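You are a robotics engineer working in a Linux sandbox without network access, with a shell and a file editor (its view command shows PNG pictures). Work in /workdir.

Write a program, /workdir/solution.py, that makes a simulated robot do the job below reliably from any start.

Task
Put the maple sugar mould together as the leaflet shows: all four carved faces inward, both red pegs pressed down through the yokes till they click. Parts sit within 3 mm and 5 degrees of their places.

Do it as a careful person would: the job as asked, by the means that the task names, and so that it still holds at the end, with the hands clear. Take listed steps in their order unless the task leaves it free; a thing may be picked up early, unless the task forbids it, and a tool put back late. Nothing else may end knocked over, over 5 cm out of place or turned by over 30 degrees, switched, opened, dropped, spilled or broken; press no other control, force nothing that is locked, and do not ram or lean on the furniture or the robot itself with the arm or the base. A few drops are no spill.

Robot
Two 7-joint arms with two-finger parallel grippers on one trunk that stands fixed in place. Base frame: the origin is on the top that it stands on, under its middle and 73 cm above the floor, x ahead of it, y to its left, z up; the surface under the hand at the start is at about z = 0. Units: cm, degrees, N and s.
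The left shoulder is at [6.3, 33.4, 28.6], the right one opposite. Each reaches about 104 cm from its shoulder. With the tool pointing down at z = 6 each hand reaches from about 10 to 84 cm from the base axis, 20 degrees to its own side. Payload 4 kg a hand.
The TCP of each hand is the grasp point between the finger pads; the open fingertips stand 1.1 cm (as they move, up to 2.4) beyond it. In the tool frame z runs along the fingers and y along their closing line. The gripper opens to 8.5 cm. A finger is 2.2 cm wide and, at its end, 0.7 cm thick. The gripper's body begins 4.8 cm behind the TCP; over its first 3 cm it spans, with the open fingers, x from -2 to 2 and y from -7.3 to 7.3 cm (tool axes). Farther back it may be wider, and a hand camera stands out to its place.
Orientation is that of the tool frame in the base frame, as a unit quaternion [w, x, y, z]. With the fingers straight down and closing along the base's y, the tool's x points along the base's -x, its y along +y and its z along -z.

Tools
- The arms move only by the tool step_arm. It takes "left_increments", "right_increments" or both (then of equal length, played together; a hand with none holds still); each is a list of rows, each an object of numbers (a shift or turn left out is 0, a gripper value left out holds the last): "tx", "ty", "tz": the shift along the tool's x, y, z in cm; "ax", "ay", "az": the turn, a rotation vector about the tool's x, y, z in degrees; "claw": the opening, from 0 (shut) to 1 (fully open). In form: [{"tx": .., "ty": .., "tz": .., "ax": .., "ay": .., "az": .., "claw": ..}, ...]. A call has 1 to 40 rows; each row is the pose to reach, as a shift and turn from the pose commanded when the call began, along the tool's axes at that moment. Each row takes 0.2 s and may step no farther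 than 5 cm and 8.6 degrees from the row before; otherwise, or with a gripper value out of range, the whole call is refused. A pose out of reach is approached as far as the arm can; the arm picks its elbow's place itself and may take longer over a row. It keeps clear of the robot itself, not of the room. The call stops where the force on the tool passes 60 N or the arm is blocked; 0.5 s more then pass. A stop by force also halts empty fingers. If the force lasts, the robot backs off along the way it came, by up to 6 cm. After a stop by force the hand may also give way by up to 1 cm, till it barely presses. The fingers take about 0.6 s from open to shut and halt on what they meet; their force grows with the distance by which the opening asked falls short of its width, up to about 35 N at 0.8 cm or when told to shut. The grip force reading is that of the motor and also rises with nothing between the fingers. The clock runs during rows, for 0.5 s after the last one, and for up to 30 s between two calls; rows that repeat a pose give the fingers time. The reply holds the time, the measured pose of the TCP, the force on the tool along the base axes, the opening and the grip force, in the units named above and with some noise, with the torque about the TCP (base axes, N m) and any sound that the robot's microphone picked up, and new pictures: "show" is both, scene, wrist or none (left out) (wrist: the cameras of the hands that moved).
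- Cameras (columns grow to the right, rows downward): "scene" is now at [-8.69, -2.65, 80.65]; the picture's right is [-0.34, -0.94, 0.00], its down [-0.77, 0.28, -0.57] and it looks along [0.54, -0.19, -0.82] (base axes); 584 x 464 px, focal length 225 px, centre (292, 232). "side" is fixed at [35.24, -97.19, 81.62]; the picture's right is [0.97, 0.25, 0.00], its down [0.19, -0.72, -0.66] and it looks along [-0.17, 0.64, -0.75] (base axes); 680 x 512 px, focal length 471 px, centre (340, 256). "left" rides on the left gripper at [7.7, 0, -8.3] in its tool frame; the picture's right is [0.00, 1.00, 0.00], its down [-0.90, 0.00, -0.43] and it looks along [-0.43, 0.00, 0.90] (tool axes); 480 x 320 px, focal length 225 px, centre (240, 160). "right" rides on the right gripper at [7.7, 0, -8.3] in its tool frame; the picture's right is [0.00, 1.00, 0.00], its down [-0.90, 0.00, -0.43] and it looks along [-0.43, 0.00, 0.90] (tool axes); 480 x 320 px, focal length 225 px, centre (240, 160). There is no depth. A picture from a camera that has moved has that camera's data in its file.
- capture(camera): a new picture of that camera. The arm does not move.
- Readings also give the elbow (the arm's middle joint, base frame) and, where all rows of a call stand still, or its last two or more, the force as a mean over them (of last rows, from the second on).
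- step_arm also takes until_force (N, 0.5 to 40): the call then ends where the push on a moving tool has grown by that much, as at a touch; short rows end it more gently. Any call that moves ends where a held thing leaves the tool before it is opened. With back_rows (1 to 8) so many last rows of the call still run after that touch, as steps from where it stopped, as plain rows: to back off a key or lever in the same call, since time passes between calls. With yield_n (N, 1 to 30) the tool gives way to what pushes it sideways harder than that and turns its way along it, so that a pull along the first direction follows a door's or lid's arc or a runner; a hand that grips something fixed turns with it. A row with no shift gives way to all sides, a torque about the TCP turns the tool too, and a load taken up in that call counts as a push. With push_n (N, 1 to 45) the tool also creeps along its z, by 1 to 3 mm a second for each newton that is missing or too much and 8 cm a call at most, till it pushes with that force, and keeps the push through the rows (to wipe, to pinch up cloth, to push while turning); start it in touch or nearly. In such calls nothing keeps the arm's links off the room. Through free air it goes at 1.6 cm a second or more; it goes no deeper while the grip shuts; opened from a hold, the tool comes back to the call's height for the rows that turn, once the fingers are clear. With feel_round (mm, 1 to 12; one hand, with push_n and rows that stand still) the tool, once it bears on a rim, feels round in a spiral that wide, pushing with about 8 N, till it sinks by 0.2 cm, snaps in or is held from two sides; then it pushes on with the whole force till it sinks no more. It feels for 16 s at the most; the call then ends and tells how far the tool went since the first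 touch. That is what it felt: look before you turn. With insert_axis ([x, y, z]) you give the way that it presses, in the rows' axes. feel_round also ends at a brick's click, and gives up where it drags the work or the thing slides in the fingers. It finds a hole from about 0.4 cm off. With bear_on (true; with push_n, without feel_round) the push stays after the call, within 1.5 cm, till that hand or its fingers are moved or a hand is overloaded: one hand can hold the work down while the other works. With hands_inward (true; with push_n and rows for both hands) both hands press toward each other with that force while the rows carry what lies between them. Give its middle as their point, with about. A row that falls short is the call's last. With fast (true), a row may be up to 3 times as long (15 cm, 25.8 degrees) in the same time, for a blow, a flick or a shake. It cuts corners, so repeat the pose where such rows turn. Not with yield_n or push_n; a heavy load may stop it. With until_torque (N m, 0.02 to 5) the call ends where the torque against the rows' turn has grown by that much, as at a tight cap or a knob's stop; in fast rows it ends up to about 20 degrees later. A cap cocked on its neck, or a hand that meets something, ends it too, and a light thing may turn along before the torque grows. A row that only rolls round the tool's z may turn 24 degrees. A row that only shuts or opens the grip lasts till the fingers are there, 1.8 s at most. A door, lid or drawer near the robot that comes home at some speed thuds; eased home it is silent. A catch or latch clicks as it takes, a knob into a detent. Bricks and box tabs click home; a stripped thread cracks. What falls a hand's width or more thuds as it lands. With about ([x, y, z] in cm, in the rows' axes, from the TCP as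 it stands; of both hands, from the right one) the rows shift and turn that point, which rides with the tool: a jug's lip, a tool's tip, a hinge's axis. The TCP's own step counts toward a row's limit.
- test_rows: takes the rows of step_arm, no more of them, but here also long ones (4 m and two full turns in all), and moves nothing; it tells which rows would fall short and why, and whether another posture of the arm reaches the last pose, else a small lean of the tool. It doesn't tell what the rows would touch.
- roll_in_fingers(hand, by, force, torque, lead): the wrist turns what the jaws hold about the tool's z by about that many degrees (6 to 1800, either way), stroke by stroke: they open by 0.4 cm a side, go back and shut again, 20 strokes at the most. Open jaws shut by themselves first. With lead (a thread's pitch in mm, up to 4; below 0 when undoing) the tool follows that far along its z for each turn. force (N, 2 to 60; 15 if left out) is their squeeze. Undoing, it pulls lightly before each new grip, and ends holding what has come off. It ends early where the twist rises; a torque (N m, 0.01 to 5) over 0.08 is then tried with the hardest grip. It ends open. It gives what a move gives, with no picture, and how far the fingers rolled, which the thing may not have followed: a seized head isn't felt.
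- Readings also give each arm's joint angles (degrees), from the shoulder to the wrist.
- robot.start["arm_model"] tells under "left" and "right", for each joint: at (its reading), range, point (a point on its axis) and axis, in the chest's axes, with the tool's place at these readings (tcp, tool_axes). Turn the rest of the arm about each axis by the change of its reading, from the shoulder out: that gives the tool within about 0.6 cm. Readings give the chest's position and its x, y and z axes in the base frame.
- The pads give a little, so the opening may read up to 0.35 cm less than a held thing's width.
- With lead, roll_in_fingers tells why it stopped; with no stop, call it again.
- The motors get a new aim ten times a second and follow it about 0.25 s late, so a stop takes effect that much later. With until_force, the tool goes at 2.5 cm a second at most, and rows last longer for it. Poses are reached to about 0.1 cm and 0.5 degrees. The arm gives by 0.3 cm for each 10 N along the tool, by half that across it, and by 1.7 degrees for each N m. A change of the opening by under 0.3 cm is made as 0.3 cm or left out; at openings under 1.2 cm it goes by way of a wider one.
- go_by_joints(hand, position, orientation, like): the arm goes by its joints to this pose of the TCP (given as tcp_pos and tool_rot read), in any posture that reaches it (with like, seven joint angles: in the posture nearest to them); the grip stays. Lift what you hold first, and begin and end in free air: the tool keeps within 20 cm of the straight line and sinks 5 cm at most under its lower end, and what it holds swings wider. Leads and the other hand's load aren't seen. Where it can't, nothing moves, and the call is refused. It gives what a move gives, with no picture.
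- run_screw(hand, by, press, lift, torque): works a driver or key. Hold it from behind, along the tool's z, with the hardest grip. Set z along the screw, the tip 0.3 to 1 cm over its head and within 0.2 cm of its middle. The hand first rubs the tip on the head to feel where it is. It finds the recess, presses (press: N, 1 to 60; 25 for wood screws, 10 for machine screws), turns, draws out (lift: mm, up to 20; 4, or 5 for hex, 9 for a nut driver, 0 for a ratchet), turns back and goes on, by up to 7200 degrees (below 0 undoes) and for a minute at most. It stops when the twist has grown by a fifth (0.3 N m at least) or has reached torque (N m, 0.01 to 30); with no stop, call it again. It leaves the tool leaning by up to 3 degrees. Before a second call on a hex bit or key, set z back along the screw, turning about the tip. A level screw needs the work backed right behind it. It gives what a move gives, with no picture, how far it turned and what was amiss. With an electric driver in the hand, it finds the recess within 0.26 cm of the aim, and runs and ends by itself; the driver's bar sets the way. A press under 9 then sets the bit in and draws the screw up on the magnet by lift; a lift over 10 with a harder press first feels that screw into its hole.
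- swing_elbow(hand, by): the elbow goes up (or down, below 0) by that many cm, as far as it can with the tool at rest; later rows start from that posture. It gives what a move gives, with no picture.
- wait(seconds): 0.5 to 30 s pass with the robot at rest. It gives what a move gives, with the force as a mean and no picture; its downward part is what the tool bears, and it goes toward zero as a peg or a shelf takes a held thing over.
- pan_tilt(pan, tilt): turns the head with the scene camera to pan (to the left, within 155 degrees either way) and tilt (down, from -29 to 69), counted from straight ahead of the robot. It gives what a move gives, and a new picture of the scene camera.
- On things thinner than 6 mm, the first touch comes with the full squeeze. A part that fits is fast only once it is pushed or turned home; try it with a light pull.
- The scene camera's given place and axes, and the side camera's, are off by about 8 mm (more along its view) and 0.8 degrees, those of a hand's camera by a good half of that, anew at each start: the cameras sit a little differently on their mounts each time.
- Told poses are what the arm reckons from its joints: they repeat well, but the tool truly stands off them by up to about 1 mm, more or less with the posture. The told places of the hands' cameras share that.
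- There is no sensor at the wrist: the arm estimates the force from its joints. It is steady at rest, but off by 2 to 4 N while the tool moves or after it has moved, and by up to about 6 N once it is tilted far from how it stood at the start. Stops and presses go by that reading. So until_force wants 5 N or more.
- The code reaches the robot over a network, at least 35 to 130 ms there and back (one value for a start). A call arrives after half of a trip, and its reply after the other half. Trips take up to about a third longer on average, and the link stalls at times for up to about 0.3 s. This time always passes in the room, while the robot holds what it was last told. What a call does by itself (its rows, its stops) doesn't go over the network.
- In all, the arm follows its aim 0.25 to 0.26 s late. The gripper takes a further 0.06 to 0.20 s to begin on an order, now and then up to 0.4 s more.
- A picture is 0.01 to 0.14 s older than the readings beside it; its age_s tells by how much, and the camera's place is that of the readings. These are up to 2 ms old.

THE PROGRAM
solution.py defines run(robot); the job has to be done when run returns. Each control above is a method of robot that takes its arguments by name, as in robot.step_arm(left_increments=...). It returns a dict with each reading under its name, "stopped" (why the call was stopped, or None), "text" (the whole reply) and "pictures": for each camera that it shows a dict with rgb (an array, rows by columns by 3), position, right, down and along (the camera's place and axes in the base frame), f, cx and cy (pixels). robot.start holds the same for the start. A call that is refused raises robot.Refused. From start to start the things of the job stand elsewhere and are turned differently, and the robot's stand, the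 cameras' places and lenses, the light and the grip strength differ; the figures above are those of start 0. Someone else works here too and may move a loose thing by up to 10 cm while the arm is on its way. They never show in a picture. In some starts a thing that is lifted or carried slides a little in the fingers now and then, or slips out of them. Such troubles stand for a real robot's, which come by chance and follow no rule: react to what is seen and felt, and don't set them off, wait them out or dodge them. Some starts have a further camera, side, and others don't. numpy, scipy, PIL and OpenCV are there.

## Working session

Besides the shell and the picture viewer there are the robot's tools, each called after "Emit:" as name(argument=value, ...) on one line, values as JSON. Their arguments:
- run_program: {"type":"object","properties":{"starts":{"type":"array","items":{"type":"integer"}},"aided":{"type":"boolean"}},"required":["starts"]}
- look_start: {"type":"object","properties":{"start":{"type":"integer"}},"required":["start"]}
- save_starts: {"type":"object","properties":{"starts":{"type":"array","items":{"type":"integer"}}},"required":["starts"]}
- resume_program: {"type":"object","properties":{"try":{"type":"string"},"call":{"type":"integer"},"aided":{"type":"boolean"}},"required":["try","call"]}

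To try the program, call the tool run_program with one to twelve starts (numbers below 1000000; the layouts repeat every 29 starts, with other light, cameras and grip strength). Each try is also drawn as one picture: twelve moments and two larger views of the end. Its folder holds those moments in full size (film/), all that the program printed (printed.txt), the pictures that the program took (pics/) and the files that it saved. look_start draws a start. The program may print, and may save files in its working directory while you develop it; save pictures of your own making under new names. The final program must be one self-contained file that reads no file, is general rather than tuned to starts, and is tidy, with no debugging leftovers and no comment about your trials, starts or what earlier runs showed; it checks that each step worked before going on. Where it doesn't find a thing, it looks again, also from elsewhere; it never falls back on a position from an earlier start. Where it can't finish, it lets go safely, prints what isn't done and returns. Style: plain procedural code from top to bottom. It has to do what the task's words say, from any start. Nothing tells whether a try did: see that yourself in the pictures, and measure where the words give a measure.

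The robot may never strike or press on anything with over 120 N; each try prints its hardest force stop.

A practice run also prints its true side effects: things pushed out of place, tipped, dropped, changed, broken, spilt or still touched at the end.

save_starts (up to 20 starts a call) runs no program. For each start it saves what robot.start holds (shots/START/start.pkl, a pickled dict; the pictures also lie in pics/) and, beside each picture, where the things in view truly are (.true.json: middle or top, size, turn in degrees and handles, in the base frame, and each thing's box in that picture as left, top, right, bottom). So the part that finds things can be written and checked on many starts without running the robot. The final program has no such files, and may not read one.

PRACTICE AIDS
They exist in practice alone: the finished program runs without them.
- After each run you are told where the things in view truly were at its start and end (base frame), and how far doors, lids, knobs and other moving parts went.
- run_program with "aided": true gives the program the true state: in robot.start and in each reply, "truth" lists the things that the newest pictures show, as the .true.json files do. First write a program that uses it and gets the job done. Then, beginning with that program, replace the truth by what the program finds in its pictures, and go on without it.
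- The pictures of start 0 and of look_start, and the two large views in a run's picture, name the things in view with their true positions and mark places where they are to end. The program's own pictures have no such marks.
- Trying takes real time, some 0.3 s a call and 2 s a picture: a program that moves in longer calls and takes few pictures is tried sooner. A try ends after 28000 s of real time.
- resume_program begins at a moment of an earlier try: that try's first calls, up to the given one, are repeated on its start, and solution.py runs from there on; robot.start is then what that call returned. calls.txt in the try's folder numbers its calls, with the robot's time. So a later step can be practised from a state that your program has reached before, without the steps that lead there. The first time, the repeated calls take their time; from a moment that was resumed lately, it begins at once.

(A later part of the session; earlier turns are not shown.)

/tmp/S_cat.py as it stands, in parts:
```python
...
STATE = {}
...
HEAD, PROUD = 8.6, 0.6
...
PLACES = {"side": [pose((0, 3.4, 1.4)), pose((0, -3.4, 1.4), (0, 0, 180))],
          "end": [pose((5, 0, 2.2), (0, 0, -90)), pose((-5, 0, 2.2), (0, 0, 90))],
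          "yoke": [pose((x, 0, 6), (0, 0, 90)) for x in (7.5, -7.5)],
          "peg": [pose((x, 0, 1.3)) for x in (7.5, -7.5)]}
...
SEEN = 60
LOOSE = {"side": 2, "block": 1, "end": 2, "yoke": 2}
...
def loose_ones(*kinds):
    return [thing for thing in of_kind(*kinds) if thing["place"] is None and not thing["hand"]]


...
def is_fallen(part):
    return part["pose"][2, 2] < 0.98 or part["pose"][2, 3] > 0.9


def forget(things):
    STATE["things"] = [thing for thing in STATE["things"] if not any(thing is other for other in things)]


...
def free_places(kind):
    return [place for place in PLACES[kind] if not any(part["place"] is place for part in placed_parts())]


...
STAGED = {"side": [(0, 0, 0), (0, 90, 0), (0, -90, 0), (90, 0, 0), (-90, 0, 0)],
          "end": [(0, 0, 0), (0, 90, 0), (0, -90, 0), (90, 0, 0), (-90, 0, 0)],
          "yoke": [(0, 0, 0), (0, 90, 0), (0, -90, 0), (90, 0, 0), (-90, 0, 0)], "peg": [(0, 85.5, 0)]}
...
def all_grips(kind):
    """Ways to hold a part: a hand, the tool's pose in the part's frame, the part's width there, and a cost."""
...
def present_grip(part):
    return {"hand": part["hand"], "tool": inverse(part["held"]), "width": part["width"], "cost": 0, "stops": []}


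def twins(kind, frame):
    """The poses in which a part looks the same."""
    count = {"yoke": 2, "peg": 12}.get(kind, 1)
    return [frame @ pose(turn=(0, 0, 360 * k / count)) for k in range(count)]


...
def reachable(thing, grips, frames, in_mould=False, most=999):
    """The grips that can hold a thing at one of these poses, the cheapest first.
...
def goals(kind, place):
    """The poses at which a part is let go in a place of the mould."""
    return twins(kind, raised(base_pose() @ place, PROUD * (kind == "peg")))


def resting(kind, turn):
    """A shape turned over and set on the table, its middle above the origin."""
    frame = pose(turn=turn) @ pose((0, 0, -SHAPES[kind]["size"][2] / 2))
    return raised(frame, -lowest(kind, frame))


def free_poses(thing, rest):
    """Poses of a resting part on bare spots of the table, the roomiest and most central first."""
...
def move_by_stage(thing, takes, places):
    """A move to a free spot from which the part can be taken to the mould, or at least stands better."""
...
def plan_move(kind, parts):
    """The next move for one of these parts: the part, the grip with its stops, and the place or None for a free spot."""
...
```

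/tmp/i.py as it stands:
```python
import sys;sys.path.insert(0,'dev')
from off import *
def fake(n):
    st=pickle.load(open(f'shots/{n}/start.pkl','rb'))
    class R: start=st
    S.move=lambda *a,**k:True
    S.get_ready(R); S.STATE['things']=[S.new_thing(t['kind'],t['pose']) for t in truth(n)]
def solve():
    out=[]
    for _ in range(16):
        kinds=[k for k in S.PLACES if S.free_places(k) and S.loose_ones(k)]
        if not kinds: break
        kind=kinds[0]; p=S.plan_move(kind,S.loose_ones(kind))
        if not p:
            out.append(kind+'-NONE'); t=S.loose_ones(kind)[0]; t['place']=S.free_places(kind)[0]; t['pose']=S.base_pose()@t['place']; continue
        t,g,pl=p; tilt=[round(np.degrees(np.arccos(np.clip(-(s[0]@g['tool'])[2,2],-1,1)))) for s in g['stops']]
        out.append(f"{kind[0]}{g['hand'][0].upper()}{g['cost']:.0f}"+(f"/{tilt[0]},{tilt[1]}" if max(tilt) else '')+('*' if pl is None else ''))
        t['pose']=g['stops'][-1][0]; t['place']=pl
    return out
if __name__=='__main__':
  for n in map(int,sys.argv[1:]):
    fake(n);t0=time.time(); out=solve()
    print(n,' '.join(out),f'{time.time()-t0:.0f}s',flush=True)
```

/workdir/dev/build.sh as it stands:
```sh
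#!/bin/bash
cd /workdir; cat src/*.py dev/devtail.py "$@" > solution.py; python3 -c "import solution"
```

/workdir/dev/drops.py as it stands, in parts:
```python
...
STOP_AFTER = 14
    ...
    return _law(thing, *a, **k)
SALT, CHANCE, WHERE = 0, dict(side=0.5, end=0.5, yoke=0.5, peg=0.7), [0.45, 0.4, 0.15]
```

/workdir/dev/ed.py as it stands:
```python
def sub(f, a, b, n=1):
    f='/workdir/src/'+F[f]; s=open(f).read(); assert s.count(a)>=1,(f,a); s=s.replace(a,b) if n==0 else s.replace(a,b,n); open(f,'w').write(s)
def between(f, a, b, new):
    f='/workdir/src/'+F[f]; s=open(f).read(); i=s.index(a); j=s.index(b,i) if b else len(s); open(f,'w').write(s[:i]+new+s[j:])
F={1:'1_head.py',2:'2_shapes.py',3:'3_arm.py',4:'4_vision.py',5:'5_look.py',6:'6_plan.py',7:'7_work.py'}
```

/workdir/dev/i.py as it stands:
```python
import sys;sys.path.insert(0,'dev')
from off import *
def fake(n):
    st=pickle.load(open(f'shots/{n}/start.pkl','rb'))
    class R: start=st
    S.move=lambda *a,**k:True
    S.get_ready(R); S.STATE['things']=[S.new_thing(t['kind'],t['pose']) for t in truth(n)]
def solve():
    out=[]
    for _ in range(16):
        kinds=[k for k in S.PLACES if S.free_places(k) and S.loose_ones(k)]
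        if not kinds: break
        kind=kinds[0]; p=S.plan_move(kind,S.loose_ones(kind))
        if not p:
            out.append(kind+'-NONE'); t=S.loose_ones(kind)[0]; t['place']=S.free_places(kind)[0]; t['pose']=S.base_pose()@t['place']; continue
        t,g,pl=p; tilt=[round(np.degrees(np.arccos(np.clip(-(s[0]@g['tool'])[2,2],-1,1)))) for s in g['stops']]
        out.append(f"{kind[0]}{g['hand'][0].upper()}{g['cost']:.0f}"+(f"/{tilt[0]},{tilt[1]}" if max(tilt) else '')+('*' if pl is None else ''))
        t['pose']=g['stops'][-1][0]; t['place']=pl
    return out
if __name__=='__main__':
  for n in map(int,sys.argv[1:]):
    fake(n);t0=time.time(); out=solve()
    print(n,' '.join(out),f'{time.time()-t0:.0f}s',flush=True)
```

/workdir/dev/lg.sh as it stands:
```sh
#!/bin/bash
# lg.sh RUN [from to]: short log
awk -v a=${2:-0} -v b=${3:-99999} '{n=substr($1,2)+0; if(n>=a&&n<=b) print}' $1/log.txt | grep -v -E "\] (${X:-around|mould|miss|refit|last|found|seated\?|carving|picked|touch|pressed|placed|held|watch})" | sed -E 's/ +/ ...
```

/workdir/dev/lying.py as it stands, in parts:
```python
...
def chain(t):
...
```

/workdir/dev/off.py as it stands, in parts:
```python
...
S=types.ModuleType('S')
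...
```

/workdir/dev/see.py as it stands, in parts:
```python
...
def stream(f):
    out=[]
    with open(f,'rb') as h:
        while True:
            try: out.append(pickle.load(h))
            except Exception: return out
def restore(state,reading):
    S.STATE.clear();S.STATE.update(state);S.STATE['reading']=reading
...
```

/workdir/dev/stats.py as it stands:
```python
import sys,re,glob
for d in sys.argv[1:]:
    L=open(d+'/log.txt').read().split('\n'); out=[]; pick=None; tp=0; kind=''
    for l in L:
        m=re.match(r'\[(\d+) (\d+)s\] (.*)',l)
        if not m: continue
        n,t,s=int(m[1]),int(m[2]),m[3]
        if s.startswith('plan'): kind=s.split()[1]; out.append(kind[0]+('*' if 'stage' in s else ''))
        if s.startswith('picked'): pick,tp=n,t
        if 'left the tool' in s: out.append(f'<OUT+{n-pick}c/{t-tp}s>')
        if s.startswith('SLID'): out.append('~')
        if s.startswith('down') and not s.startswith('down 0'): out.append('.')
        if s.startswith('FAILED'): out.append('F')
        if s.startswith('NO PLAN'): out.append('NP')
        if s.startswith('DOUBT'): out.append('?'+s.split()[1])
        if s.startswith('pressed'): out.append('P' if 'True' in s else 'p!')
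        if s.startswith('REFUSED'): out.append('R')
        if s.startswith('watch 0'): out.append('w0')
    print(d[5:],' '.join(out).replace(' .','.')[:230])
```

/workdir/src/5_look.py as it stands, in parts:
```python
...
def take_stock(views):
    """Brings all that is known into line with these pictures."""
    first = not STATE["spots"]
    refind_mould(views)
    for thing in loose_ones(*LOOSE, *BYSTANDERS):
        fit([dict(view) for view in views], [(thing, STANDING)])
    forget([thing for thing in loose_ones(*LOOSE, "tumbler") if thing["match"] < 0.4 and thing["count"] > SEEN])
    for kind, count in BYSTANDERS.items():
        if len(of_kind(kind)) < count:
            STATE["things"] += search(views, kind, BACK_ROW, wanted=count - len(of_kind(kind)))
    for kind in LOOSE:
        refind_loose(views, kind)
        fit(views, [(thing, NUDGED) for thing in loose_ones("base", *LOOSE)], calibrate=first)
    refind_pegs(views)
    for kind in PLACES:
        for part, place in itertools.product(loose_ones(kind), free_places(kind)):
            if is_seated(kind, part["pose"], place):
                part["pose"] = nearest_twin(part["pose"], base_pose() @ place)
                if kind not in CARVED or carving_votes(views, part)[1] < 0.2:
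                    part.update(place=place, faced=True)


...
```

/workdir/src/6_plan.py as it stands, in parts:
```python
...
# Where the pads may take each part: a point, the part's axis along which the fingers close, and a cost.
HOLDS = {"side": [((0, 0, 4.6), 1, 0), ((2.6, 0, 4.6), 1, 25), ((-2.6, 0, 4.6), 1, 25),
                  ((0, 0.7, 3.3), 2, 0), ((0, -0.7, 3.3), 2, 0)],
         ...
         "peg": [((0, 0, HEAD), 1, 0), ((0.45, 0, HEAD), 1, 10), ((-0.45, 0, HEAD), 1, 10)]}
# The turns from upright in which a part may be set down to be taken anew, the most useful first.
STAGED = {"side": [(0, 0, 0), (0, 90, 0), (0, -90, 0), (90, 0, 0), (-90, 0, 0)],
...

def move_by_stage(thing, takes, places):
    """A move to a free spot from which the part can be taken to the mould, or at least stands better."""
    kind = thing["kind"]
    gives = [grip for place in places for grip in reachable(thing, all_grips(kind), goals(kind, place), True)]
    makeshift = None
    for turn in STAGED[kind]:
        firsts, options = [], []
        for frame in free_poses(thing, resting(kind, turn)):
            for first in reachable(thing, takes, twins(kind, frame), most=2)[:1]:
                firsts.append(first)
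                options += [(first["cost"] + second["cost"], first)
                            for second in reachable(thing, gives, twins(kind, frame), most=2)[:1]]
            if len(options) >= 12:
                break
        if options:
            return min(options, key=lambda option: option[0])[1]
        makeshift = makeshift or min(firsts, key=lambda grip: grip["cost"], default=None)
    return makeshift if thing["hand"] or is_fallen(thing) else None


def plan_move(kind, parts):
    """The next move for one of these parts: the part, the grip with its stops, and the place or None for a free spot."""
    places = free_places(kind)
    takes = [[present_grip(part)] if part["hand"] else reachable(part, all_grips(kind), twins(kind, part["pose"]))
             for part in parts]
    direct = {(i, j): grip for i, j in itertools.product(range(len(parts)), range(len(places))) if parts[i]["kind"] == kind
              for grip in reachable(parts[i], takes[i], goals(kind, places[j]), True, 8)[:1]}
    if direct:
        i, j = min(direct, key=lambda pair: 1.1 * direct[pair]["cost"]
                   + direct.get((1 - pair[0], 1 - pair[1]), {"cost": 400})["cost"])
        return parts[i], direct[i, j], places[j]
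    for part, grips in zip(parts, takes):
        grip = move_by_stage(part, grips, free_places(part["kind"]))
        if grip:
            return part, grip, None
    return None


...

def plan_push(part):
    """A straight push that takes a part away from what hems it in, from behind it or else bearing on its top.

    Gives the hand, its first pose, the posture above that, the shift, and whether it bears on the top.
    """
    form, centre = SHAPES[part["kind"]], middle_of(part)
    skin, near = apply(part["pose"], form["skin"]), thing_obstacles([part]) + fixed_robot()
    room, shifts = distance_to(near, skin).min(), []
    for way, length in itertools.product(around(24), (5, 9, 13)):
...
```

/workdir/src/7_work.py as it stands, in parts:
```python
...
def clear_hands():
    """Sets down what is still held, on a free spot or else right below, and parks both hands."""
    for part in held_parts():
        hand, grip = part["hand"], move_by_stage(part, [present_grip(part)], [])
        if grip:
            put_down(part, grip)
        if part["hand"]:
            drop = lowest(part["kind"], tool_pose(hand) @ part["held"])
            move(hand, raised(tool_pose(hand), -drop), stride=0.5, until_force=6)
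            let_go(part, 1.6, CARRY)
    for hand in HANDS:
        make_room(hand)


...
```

```bash
cd /workdir; X="around|miss|last|held|watch|seated|mould" dev/lg.sh runs/014_start16 0 1000 | grep -v -E "cand|found (side|end)" | cut -c1-220 | head -70; head -c 600 runs/014_start16/printed.txt; sed -n 625,632p runs/014_start16/calls.txt; sed -n 620,626p runs/013_start16/calls.txt
```

```text
[758 2118s] found block [((0.92), 1365, [28.9, -18.4, -0.0, -0.1, -0.1, -56.8])]
[758 2118s] found yoke [((0.86), 1566, [18.4, 17.2, 6.8, 7.7, -4.0, -16.2]), ((0.78), 1462, [19.9, 3.0, 0.0, 0.0, 0.0, -59.4]), ((0.27), 1828, [57.5, 
[758 2118s] found peg [ 30.266 -20.53 9.291] [ 30.297 -20.452 0.595 -0.056 -0.062 -56.765] 0.000
[758 2118s] found peg [ 27.472 -16.321 9.314] [ 27.557 -16.27 0.588 -0.056 -0.062 -56.765] 0.000
[782 2190s] found block [((0.92), 1550, [28.9, -18.4, -0.0, -0.1, -0.1, -56.7])]
[782 2190s] found yoke [((0.87), 2404, [18.4, 17.2, 6.8, 7.7, -4.0, -16.2]), ((0.75), 2106, [19.9, 2.9, -0.0, 0.0, 0.0, -59.4])]
[782 2190s] found peg [ 30.276 -20.515 9.29 ] [ 30.311 -20.452 0.595 -0.057 -0.067 -56.684] 0.000
[782 2190s] found peg [ 27.484 -16.318 9.308] [ 27.565 -16.274 0.588 -0.057 -0.067 -56.684] 0.000
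[782 2190s] carving end [0. 0.815] 22
[782 2190s] carving end [-1. 1.] 0
[782 2190s] plan end left 42.552 [ 0. 1.834 3.309 58.11 58.11 -75.73 ] stage [ 20. -27.9 0.7 0. 127.279 127.279]
[787 2214s] refit end [-0.147 -0.001 0.113 0.008 -0.388 0.007] 0.775 169.000
[789 2218s] refit end [ 0.017 0.001 0.03 -0.001 -0.003 0. ] 0.596 169.000
[789 2218s] DOUBT end 0.596 169.000
[789 2218s] FAILED
[824 2321s] found block [((0.94), 1361, [28.9, -18.4, -0.0, -0.1, -0.1, -56.8])]
[824 2321s] found yoke [((0.84), 1565, [18.4, 17.2, 6.8, 7.7, -4.0, -16.2]), ((0.79), 1462, [19.9, 3.0, -0.0, 0.0, 0.0, -59.5])]
[824 2321s] found peg [ 30.283 -20.547 9.285] [ 30.296 -20.461 0.595 -0.062 -0.071 -56.801] 0.000
[824 2321s] found peg [ 27.476 -16.311 9.325] [ 27.558 -16.277 0.587 -0.062 -0.071 -56.801] 0.000
[849 2381s] found block [((0.94), 1661, [28.9, -18.4, -0.0, -0.1, -0.1, -56.8])]
[849 2381s] found yoke [((0.85), 2556, [18.4, 17.2, 6.8, 7.7, -4.0, -16.1]), ((0.77), 2372, [19.9, 2.9, -0.0, 0.0, -0.0, -59.5])]
[849 2381s] found peg [ 30.283 -20.531 9.275] [ 30.3 -20.445 0.597 -0.06 -0.077 -56.821] 0.000
[849 2381s] found peg [ 27.485 -16.308 9.3 ] [ 27.563 -16.261 0.588 -0.06 -0.077 -56.821] 0.000
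[849 2381s] carving end [0. 0.802] 23
[849 2381s] carving end [-1. 1.] 0
[849 2381s] plan end left 80.892 [ 0. 1.722 3.039 46.724 46.724 -80.928] stage [ 23.377 49.95 0.7 80.928 -46.724 -46.724]
[854 2410s] refit end [-0.134 -0. 0.144 0.006 -0.285 0.005] 0.834 169.000
[856 2414s] refit end [ 0.011 0.001 0.034 0.003 -0.223 0.004] 0.722 169.000
[858 2417s] refit end [ 0.018 0.001 0.007 -0.001 -0.125 0.002] 0.579 160.000
[859 2418s] picked [-0.039 0.057 -0.073 -0.028 0.097 0.061] 6.200
[869 2441s] SLID [ 0.051 -0.009 0.26 -0.004 -0.997 -0.041] 0.685 0.685 207.400 1
[871 2450s] STOP row 13 (left hand)
[871 2450s] put down 0.020
[875 2455s] refit end [-0.107 -0.001 -0.009 0.001 -0.098 -0. ] 0.777 169.000
[875 2455s] carving end [ 1. -1.] 0
[875 2455s] plan end left 39.798 [ 0. 1.834 3.309 58.11 58.11 -75.73 ] stage [ 21.95 -27.377 0.7 29.582 -110.402 -110.402]
[881 2468s] refit end [ 0.04 -0. -0.001 0.001 0.092 0. ] 0.842 169.000
[883 2473s] refit end [-0.017 -0.001 0.025 0.002 0.06 0. ] 0.745 169.000
[885 2475s] refit end [-0.015 -0. 0.018 0.001 -0.051 0. ] 0.876 169.000
[886 2477s] picked [-0.13 -0.007 -0.045 0.107 0.132 0.321] 6.200
[888 2481s] STOP row 7 (left hand): the held thing left the tool; the commanded pose is now the measured one
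[888 2481s] SOUND heard: thud
[888 2481s] FAILED
[923 2579s] found block [((0.92), 1362, [28.9, -18.4, -0.0, -0.1, -0.1, -56.8])]
[923 2579s] found yoke [((0.85), 1572, [18.4, 17.2, 6.7, 7.8, -4.0, -16.2]), ((0.78), 1406, [19.9, 3.0, -0.0, 0.0, 0.0, -59.4])]
[923 2579s] found peg [ 30.28 -20.534 9.284] [ 30.298 -20.458 0.599 -0.064 -0.081 -56.771] 0.000
[923 2579s] found peg [ 27.478 -16.317 9.315] [ 27.558 -16.276 0.59 -0.064 -0.081 -56.771] 0.000
[949 2672s] found block [((0.92), 1363, [28.9, -18.4, -0.0, -0.1, -0.1, -56.8])]
[949 2672s] found yoke [((0.84), 2384, [18.4, 17.2, 6.7, 7.8, -4.0, -16.1]), ((0.78), 1946, [19.9, 2.9, -0.0, 0.0, 0.0, -59.5])]
[949 2672s] found peg [ 30.278 -20.552 9.279] [ 30.299 -20.474 0.602 -0.068 -0.086 -56.77 ] 0.000
[949 2672s] found peg [ 27.48 -16.325 9.314] [ 27.559 -16.292 0.592 -0.068 -0.086 -56.77 ] 0.000
[949 2672s] carving end [0. 0.717] 23
[949 2672s] carving end [-1. 1.] 0
[949 2672s] plan end left 59.003 [ 0. 1.834 3.309 58.11 -58.11 75.73 ] stage [ 26. -32.1 0.7 90. 0. 0. ]
[953 2696s] refit end [ 0.08 -0.002 -0.009 -0.012 -0.502 -0.004] 0.951 135.600
[955 2700s] refit end [-0.004 0. -0.03 0.002 0.085 0.001] 0.902 128.200
[957 2702s] refit end [-0.001 0.001 0.007 0. -0.011 -0. ] 0.870 127.100
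[958 2704s] picked [ 0.041 -0.039 -0.02 -0.083 -0.132 0.295] 6.200
[960 2707s] STOP row 5 (left hand): the held thing left the tool; the commanded pose is now the measured one
[960 2707s] FAILED
[996 2815s] found block [((0.92), 1366, [28.9, -18.4, -0.0, -0.1, -0.1, -56.8])]
[996 2815s] found yoke [((0.86), 1571, [18.4, 17.2, 6.7, 7.8, -4.1, -16.2]), ((0.78), 1416, [19.9, 2.9, -0.0, 0.0, 0.0, -59.4])]
[996 2815s] found peg [ 30.27 -20.551 9.288] [ 30.298 -20.465 0.603 -0.072 -0.091 -56.788] 0.000
[996 2815s] found peg [ 27.476 -16.337 9.291] [ 27.559 -16.282 0.594 -0.072 -0.091 -56.788] 0.000
Not done: 1 of the 2 yokes not in place.
Not done: 2 of the 2 pegs not in place.
625 1738.3 s step_arm
626 1753.1 s go_by_joints
627 1766.9 s go_by_joints
628 1767.0 s capture
629 1769.7 s go_by_joints
630 1769.7 s capture
631 1772.4 s go_by_joints
632 1772.5 s capture
620 1727.5 s step_arm
621 1729.4 s step_arm
622 1730.3 s go_by_joints
623 1739.7 s go_by_joints
624 1740.5 s go_by_joints
625 1741.4 s step_arm
626 1752.7 s go_by_joints
```

View /workdir/runs/014_start16/film.png

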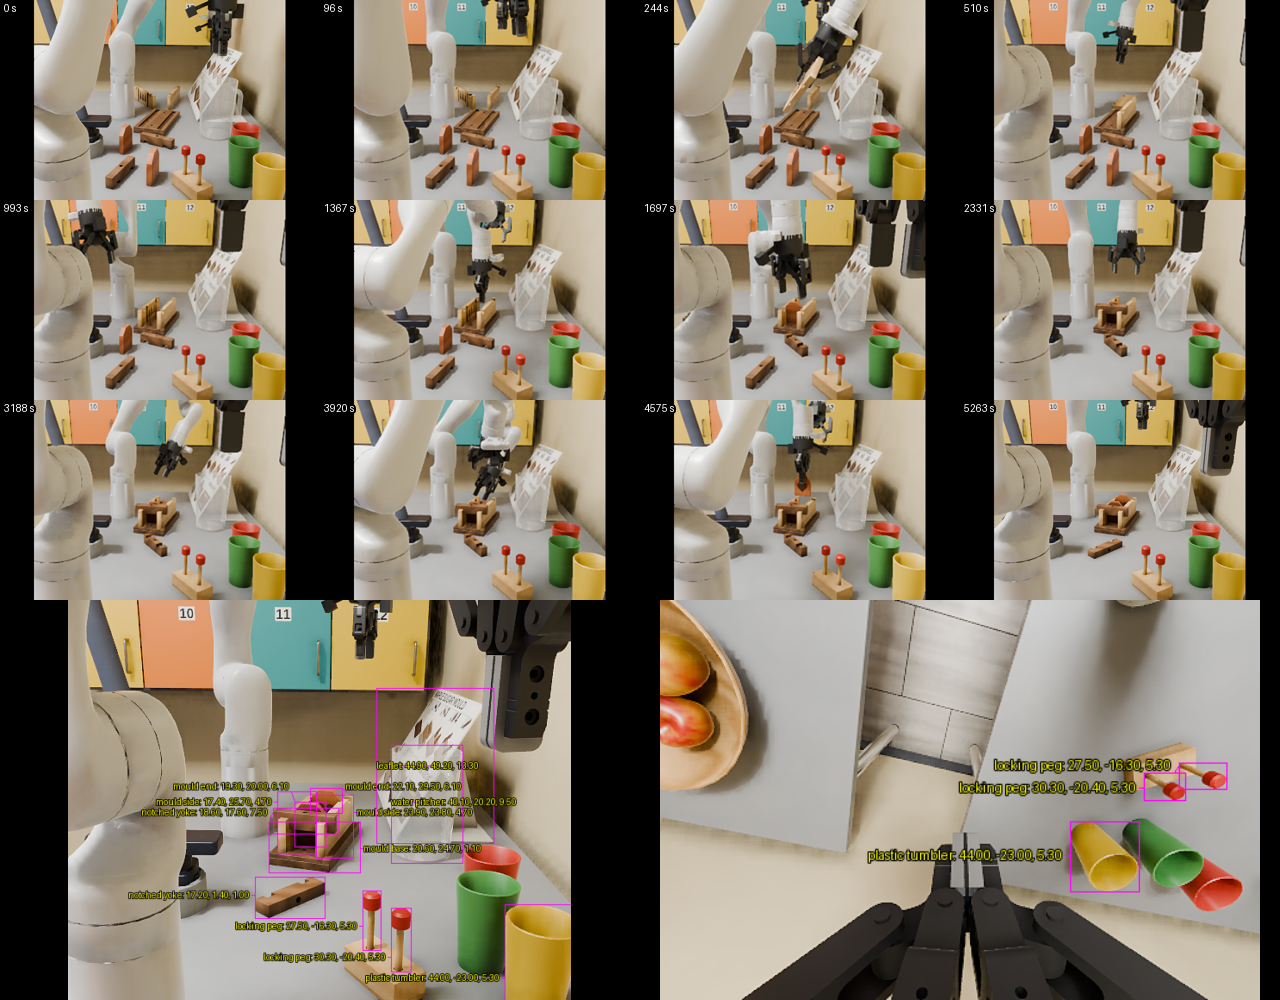

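```bash
cd /workdir && python3 dev/stats.py runs/014*; grep -E "plan |PUSH|pushed|NO PLAN|left the|FAILED|DOUBT|picked|REFUSED" runs/014_start16/log.txt | sed -E 's/ +/ /g' | cut -c1-150 | tail -52; ls runs/014_start16/film; cat > /tmp/t.py <<'EOF'
import sys; sys.path.insert(0,'/workdir/dev')
from see import *
ST=stream('runs/014_start16/states.pkl'); last=None
for i,s in enumerate(ST):
    p=[(t['kind'],t['pose'][:2,3].round(1).tolist(),round(float(t['match']),2),int(t['count'])) for t in s['things'] if t['kind'] in('pitcher','leaflet')]
    if p!=last: print(722+i,p); last=p
EOF
python3 /tmp/t.py | head
```

```text
014_start16 e* ?end F e* ~ e* <OUT+2c/4s> F e* <OUT+2c/3s> F e* ?end e* e* e* e* e* e* e* e* e* e* e* e* e* e* e* e* e* e* e* e* e* e* e* e* e* e* e* <OUT+4c/7s> F e* ~ e* e. y F y <OUT+4c/9s> F NP F y* <OUT+1c/2s> F
[1340 3516s] picked [-0.098 0.023 -0.011 -0.017 0.008 0.092] 6.200
[1353 3542s] plan end left 60.851 [ 0. 1.722 3.039 46.724 46.724 -80.928] stage [ 23.377 49.95 0.7 80.928 -46.724 -46.724]
[1363 3563s] picked [-0.059 0.019 -0.016 0.259 -0.202 -0.009] 6.200
[1377 3589s] plan end left 60.834 [ 0. 1.722 3.039 46.724 46.724 -80.928] stage [ 23.377 49.95 0.7 80.928 -46.724 -46.724]
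[1387 3610s] picked [-0.096 -0.004 -0.005 0.058 0.014 0.217] 6.200
[1400 3634s] plan end left 60.850 [ 0. 1.722 3.039 46.724 46.724 -80.928] stage [ 23.377 49.95 0.7 80.928 -46.724 -46.724]
[1410 3654s] picked [-0.069 0.041 -0.072 -0.065 0.095 0.251] 6.200
[1423 3679s] plan end left 60.834 [ 0. 1.722 3.039 46.724 46.724 -80.928] stage [ 23.377 49.95 0.7 80.928 -46.724 -46.724]
[1433 3698s] picked [-0.01 0.05 -0.106 0.115 -0.138 -0.23 ] 6.200
[1448 3727s] plan end left 60.822 [ 0. 1.722 3.039 46.724 46.724 -80.928] stage [ 23.377 49.95 0.7 80.928 -46.724 -46.724]
[1459 3749s] picked [-0.068 0.014 -0.035 0.28 -0.003 -0.343] 6.200
[1472 3775s] plan end left 60.861 [ 0. 1.722 3.039 46.724 46.724 -80.928] stage [ 23.377 49.95 0.7 80.928 -46.724 -46.724]
[1482 3796s] picked [-0.02 0.033 -0.077 -0.01 0.03 -0.046] 6.200
[1497 3825s] plan end left 60.833 [ 0. 1.722 3.039 46.724 46.724 -80.928] stage [ 23.377 49.95 0.7 80.928 -46.724 -46.724]
[1508 3847s] picked [-0.064 0.001 -0.034 0.167 0.066 0.193] 6.200
[1522 3874s] plan end left 60.856 [ 0. 1.722 3.039 46.724 46.724 -80.928] stage [ 23.377 49.95 0.7 80.928 -46.724 -46.724]
[1533 3897s] picked [-0.037 0.068 -0.028 0.167 0.075 0.172] 6.200
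[1546 3922s] plan end left 60.869 [ 0. 1.722 3.039 46.724 46.724 -80.928] stage [ 23.377 49.95 0.7 80.928 -46.724 -46.724]
[1556 3940s] picked [-0.04 0.007 -0.072 0.17 0.047 0.172] 6.200
[1570 3968s] plan end left 60.862 [ 0. 1.722 3.039 46.724 46.724 -80.928] stage [ 23.377 49.95 0.7 80.928 -46.724 -46.724]
[1581 3988s] picked [-0.074 -0.052 -0.018 -0.397 -0.244 -0.153] 6.200
[1594 4012s] plan end left 60.801 [ 0. 1.722 3.039 46.724 46.724 -80.928] stage [ 23.377 49.95 0.7 80.928 -46.724 -46.724]
[1604 4031s] picked [-0.072 0.005 -0.08 0.316 0.081 0.038] 6.200
[1617 4055s] plan end left 60.864 [ 0. 1.722 3.039 46.724 46.724 -80.928] stage [ 23.377 49.95 0.7 80.928 -46.724 -46.724]
[1627 4076s] picked [-0.052 -0.015 -0.095 -0.154 -0.262 0.194] 6.200
[1641 4105s] plan end left 60.838 [ 0. 1.722 3.039 46.724 46.724 -80.928] stage [ 23.377 49.95 0.7 80.928 -46.724 -46.724]
[1652 4126s] picked [-0.064 -0.019 -0.042 0.293 -0.027 -0.123] 6.200
[1667 4156s] plan end left 60.873 [ 0. 1.722 3.039 46.724 46.724 -80.928] stage [ 23.377 49.95 0.7 80.928 -46.724 -46.724]
[1678 4176s] picked [-0.065 0.035 -0.004 -0.005 -0.081 0.058] 6.200
[1682 4183s] STOP go_by_joints stopped (left hand): the held thing left the tool; the commanded pose is now the measured one
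[1682 4183s] FAILED
[1747 4364s] plan end left 80.559 [ 0. 1.722 3.039 46.724 -46.724 80.928] stage [ 38. -38.1 0.7 90. 0. 0. ]
[1756 4392s] picked [-0.05 0.008 0.028 -0.32 -0.277 -0.026] 6.240
[1771 4431s] plan end right 94.494 [ 0. 1.544 4.394 100.84 100.84 -41.769] stage [ 38. -42. 0. -0. -0. -150.]
[1781 4466s] picked [ 0.014 -0.02 0.007 0.093 0.024 -0.017] 6.200
[1805 4526s] plan end right 0.270 [ 0. 0. 7.399 -180. 0. 0. ] mould [ 21.813 29.03 2.185 -0.017 0.151 -16.368]
[1814 4542s] picked [-0.051 -0.017 0.045 -0.101 0.079 0.086] 1.400
[1849 4591s] plan yoke right 89.981 [ 4.3 0. 4.486 -180. 0. 0. ] mould [ 18.362 17.06 5.999 -0.021 0.168 -16.567]
[1858 4609s] picked [ 0.136 0.055 0.026 -0.307 -0.111 -0.123] 0.000
[1859 4611s] FAILED
[1909 4772s] plan yoke right 23.243 [ -5.45 0. 3.186 -180. 0. 0. ] mould [ 22.661 31.994 5.994 0.249 0.004 164.008]
[1917 4803s] picked [-0.006 0.031 0.011 -0.039 -0.027 -0.236] 2.000
[1921 4812s] STOP go_by_joints stopped (right hand): the held thing left the tool; the commanded pose is now the measured one
[1921 4812s] FAILED
[1981 4986s] NO PLAN yoke
[1981 4986s] PUSH left [ 5.046 -9.969 2.951 -151.23 62.642 40.522] [7. 7. 0.] False
[1988 5030s] pushed [ 7.004 6.959 -0.051] [-2.5 -0.5 0.7]
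[1989 5031s] FAILED
[2049 5215s] plan yoke right 93.444 [ -0.814 -1.86 1.5 29.582 110.402 110.402] stage [ 25.25 -37.299 5.6 -46.724 80.928 46.724]
[2058 5251s] picked [-0.034 0.036 0.038 -0.032 -0.362 -0.245] 3.000
[2059 5253s] STOP step_arm stopped in row 6 (right hand): the held thing left the tool; the commanded pose is now the measured one
[2059 5253s] FAILED
00_0s.png
01_96s.png
02_244s.png
03_510s.png
04_993s.png
05_1367s.png
06_1697s.png
07_2331s.png
08_3188s.png
09_3920s.png
10_4575s.png
11_5263s.png
722 [('pitcher', [40.2, 15.2], 0.35, 679), ('leaflet', [44.5, 47.9], 0.76, 1718)]
758 [('pitcher', [40.3, 15.2], 0.04, 579), ('leaflet', [44.8, 47.8], 0.62, 1385)]
782 [('pitcher', [40.4, 15.3], 0.04, 687), ('leaflet', [44.8, 47.7], 0.58, 1699)]
824 [('pitcher', [40.6, 15.3], 0.06, 565), ('leaflet', [44.8, 47.7], 0.58, 1361)]
849 [('pitcher', [40.7, 15.4], 0.05, 674), ('leaflet', [44.9, 47.7], 0.58, 1716)]
923 [('pitcher', [40.7, 15.3], 0.07, 571), ('leaflet', [44.8, 47.7], 0.58, 1393)]
949 [('pitcher', [40.8, 15.3], 0.06, 677), ('leaflet', [44.9, 47.7], 0.61, 2028)]
996 [('pitcher', [40.7, 15.3], 0.05, 568), ('leaflet', [44.8, 47.7], 0.59, 1385)]
1023 [('pitcher', [40.7, 15.3], 0.04, 676), ('leaflet', [44.9, 47.7], 0.6, 1923)]
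1718 [('pitcher', [40.7, 15.3], 0.06, 574), ('leaflet', [44.8, 47.7], 0.57, 1393)]
```

```bash
cd /workdir/dev && python3 - <<'EOF'
from ed import *
between(6,'def move_by_stage(thing, takes, places):','def plan_move(kind, parts):','''def move_by_stage(thing, takes, places):
    """A move to a free spot from which the part can be taken to the mould, at once or by way of one more spot."""
    kind = thing["kind"]
    gives = [grip for place in places for grip in reachable(thing, all_grips(kind), goals(kind, place), True)]
    for is_last in (False, True):
        useful = []
        for turn in STAGED[kind]:
            options = []
            for frame in free_poses(thing, resting(kind, turn)):
                for second in reachable(thing, gives, twins(kind, frame), most=2)[:1]:
                    useful.append(frame)
                    options += [(first["cost"] + second["cost"], first)
                                for first in reachable(thing, takes, twins(kind, frame), most=2)[:1]]
                if len(options) >= 12:
                    break
            if options:
                return min(options, key=lambda option: option[0])[1]
        if is_last or not useful:
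            return None
        gives = reachable(thing, all_grips(kind), useful[::len(useful) // 40 + 1])


def move_anywhere(thing):
    """A move that sets a held part down on any free spot."""
    for turn in STAGED[thing["kind"]]:
        for frame in free_poses(thing, resting(thing["kind"], turn)):
            for grip in reachable(thing, [present_grip(thing)], twins(thing["kind"], frame)):
                return grip
    return None


''')
sub(6,'''        grip = move_by_stage(part, grips, free_places(part["kind"]))
        if grip:''','''        grip = grips and move_by_stage(part, grips, free_places(part["kind"])) or part["hand"] and move_anywhere(part)
        if grip:''')
sub(7,'move_by_stage(part, [present_grip(part)], [])','move_anywhere(part)')
between(6,'HOLDS = {"side"','# The turns from upright','''HOLDS = {"side": [((0, 0, 4.6), 1, 0), ((2.6, 0, 4.6), 1, 25), ((-2.6, 0, 4.6), 1, 25)]
         + [((0, s * y, 3.3), 2, cost) for s in (1, -1) for y, cost in ((0.3, 0), (0.7, 10))],
         "end": [((0, 0, 5.7), 1, 0), ((0, 0, 4), 1, 20)]
         + [((0, s * y, 3.6), 0, cost) for s in (1, -1) for y, cost in ((0.35, 0), (0.75, 10))],
         "yoke": [((s * x, 0, z), 1, cost) for s in (1, -1) for x, z, cost in ((5.45, 1.5, 0), (4.3, 2.8, 20))]
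         + [((0, 0, 1.5), 1, 0), ((0, 0, 1.5), 2, 0), ((0, 0.45, 1.5), 2, 10), ((0, -0.45, 1.5), 2, 10)],
         "peg": [((0, 0, HEAD), 1, 0), ((0.45, 0, HEAD), 1, 10), ((-0.45, 0, HEAD), 1, 10)]}
''')
sub(5,'''    forget([thing for thing in loose_ones(*LOOSE, "tumbler") if thing["match"] < 0.4 and thing["count"] > SEEN])''','''        if thing["count"] > SEEN and thing["match"] < (0.15 if thing["kind"] == "pitcher" else 0.4):
            forget([thing])''')
EOF
cd ..; dev/build.sh; cat > /tmp/t.py <<'EOF'
import sys; sys.path.insert(0,'/workdir/dev')
from see import *
from lying import chain
import time
P=stream('runs/014_start16/pics.pkl'); ST=stream('runs/014_start16/states.pkl')
for n in (782,949,1400):
    p=min(P,key=lambda p:abs(p[0]-n))
    restore(ST[n-722],p[3])
    for t in S.STATE["things"]:
        if t["place"] is not None: t["place"] = next(q for q in S.PLACES[t["kind"]] if np.allclose(q, t["place"]))
    t0=time.time(); print(n,chain(S.loose_ones('end')[0]),time.time()-t0,flush=True)
EOF
OMP_NUM_THREADS=1 python3 /tmp/t.py; (OMP_NUM_THREADS=1 timeout 500 python3 dev/lying.py 0 24 > /tmp/l1.txt & OMP_NUM_THREADS=1 timeout 500 python3 dev/lying.py 24 48 > /tmp/l2.txt; wait); cat /tmp/l1.txt /tmp/l2.txt
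```

```text
782 ['L61/14,15*1', 'R105/45,45*2', 'R0/0,0'] 36.39950489997864
949 ['L69/16,15*1', 'R105/45,45*2', 'R0/0,0'] 37.748711585998535
1400 ['L81/30,30*1', 'R105/45,45*2', 'R0/0,0'] 35.02426719665527
Still running in the background as job /tmp/bash_jobs.1000/c0f93b608cf2 (pid 6384).
```

```bash
cat /tmp/l1.txt /tmp/l2.txt
```

```text
0 24 side (-90, 0) [29. 20.] R102/30,60*0 R90/45,45 13s
1 13 end (-90, 0) [ 19. -18.] L27/0,0*1 L119/45,45*2 L3/0,0 59s
2 24 yoke (90, 0) [ 33. -50.] R108/45,45*0 L119/45,45 18s
3 23 peg (0, 85.5) [ 24. -23.] R172/56,30 1s
4 21 side (-90, 0) [39. 47.] L103/30,60*0 R91/60,30 10s
5 19 end (90, 0) [28. -7.] R100/30,60*2 R1/0,0 6s
6 12 yoke (90, 0) [ 37. -31.] pushr14 R109/45,45*0 L117/45,45 20s
7 27 peg (0, 85.5) [ 19. -34.] R110/50,50*0 L123/40,45 16s
8 20 side (90, 0) [20. 23.] L104/45,45*0 L93/60,30 6s
9 12 end (0, 90) [ 15. -25.] pushl14 L107/30,60*2 R3/0,0 9s
10 22 yoke (90, 0) [18. -3.] R106/30,60*0 L107/30,60 17s
11 3 peg (0, 85.5) [ 40. -41.] pushr10 R126/55,30 2s
12 17 side (-90, 0) [24. 52.] R119/45,45*0 L92/45,45 9s
13 25 end (0, 90) [ 19. -22.] R131/60,30 1s
14 4 yoke (90, 0) [ 11. -16.] R103/45,45*0 R117/30,60 17s
15 27 peg (0, 85.5) [ 17. -41.] R104/50,50*0 L123/40,45 15s
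16 15 side (-90, 0) [32. 28.] L106/45,45*0 R92/45,45 13s
17 21 end (90, 0) [  8. -16.] R103/30,60*2 R1/0,0 6s
18 25 yoke (90, 0) [ 39. -18.] L99/45,45*0 R116/30,60 29s
19 17 peg (0, 85.5) [34. -9.] R123/40,45 2s
20 25 side (90, 0) [10. 22.] R103/30,60*0 L93/45,45 9s
21 8 end (-90, 0) [ 27. -25.] pushl14 R105/60,30*2 R0/0,0 7s
22 22 yoke (90, 0) [ 30. -28.] L0/0,0*1 R107/30,60*0 L108/30,60 84s
23 1 peg (0, 85.5) [30. -1.] L113/40,45 2s
24 11 side (-90, 0) [29. 14.] R96/30,60*0 R93/60,30 13s
25 14 end (0, 90) [ 36. -25.] R96/60,30 1s
26 24 yoke (90, 0) [ 25. -34.] R104/45,45*0 L119/45,45 19s
27 0 peg (0, 85.5) [ 25. -27.] L6/5,5*0 R121/40,45 18s
28 19 side (90, 0) [28. 27.] R102/30,60*0 R92/60,30 7s
29 27 end (90, 0) [ 26. -40.] R102/45,45*2 L0/0,0 5s
30 3 yoke (180, 0) [ 14. -55.] R89/45,45*0 R107/30,60 18s
31 15 peg (0, 85.5) [ 42. -38.] R120/55,30 1s
32 25 side (-90, 0) [18. 23.] L103/30,60*0 R100/60,30 17s
33 25 end (-90, 0) [ 32. -14.] L0/0,0*1 L99/45,45*2 L0/0,0 57s
34 1 yoke (90, 0) [  5. -18.] L14/0,0*1 R105/30,60*0 L112/30,60 83s
35 2 peg (0, 85.5) [ 34. -20.] L9/4,5*0 L117/40,45 18s
36 11 side (90, 0) [26. 16.] L99/45,45*0 R93/60,30 9s
37 4 end (-90, 0) [ 30. -16.] L103/30,60*2 L0/0,0 9s
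38 7 yoke (90, 0) [13. -1.] pushl10 R103/45,45*0 L117/45,45 19s
39 28 peg (0, 85.5) [31.  3.] R63/20,20*0 L111/40,45 15s
40 16 side (90, 0) [25. 57.] L135/15,15*1 R104/45,45*0 R112/60,30 45s
41 19 end (0, 90) [ 21. -18.] L7/0,0*0 L90/45,45 10s
42 2 yoke (90, 0) [ 19. -14.] R106/30,60*0 R119/30,60 18s
43 14 peg (0, 85.5) [ 38. -44.] pushr14 R121/40,45 3s
44 19 side (-90, 0) [23. 33.] R6/0,0*1 R99/45,45*0 L95/60,30 47s
45 26 end (-90, 0) [24.  9.] R105/30,60*2 R0/0,0 5s
46 14 yoke (90, 0) [ 29. -23.] R101/30,60*0 L118/45,45 18s
47 2 peg (0, 85.5) [ 17. -25.] L13/5,5*0 L118/40,45 13s
```

```bash
cd /workdir && python3 - <<'EOF'
s=open('src/6_plan.py').read(); f=s[s.index('def plan_push(part):'):]
f=f.replace('def plan_push','def plan_drag').replace('(False, True)','(True,)')
open('/tmp/drag.py','w').write('\n\n'+f+'''
_pm, _pp, DRAGGED = plan_move, plan_push, []
def plan_move(kind, parts):
    if len(parts) == 1 and not parts[0]["hand"] and is_fallen(parts[0]) and not DRAGGED and plan_drag(parts[0]):
        DRAGGED.append(1); return None
    return _pm(kind, parts)
def plan_push(part):
    if len(DRAGGED) == 1:
        DRAGGED.append(2); return plan_drag(part)
    return _pp(part)
''')
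d=open('dev/drops.py').read()
if 'TIME CAP' not in d:
    d=d.replace('SALT, CHANCE','''_ns = next_step
def next_step():
    global STOP_AFTER
    if STATE["reading"]["time"] > 2600: STOP_AFTER = -1; print("TIME CAP"); return False
    return _ns()
SALT, CHANCE''',1)
d=d[:d.index('SALT, CHANCE')]+'SALT, CHANCE, WHERE = 1, dict(side=0.3, end=0.35, yoke=0.35, peg=0.4), [0.3, 0.35, 0.35]\n'
open('dev/drops.py','w').write(d)
EOF
dev/build.sh dev/drops.py /tmp/drag.py
```

```text
(no output)
```

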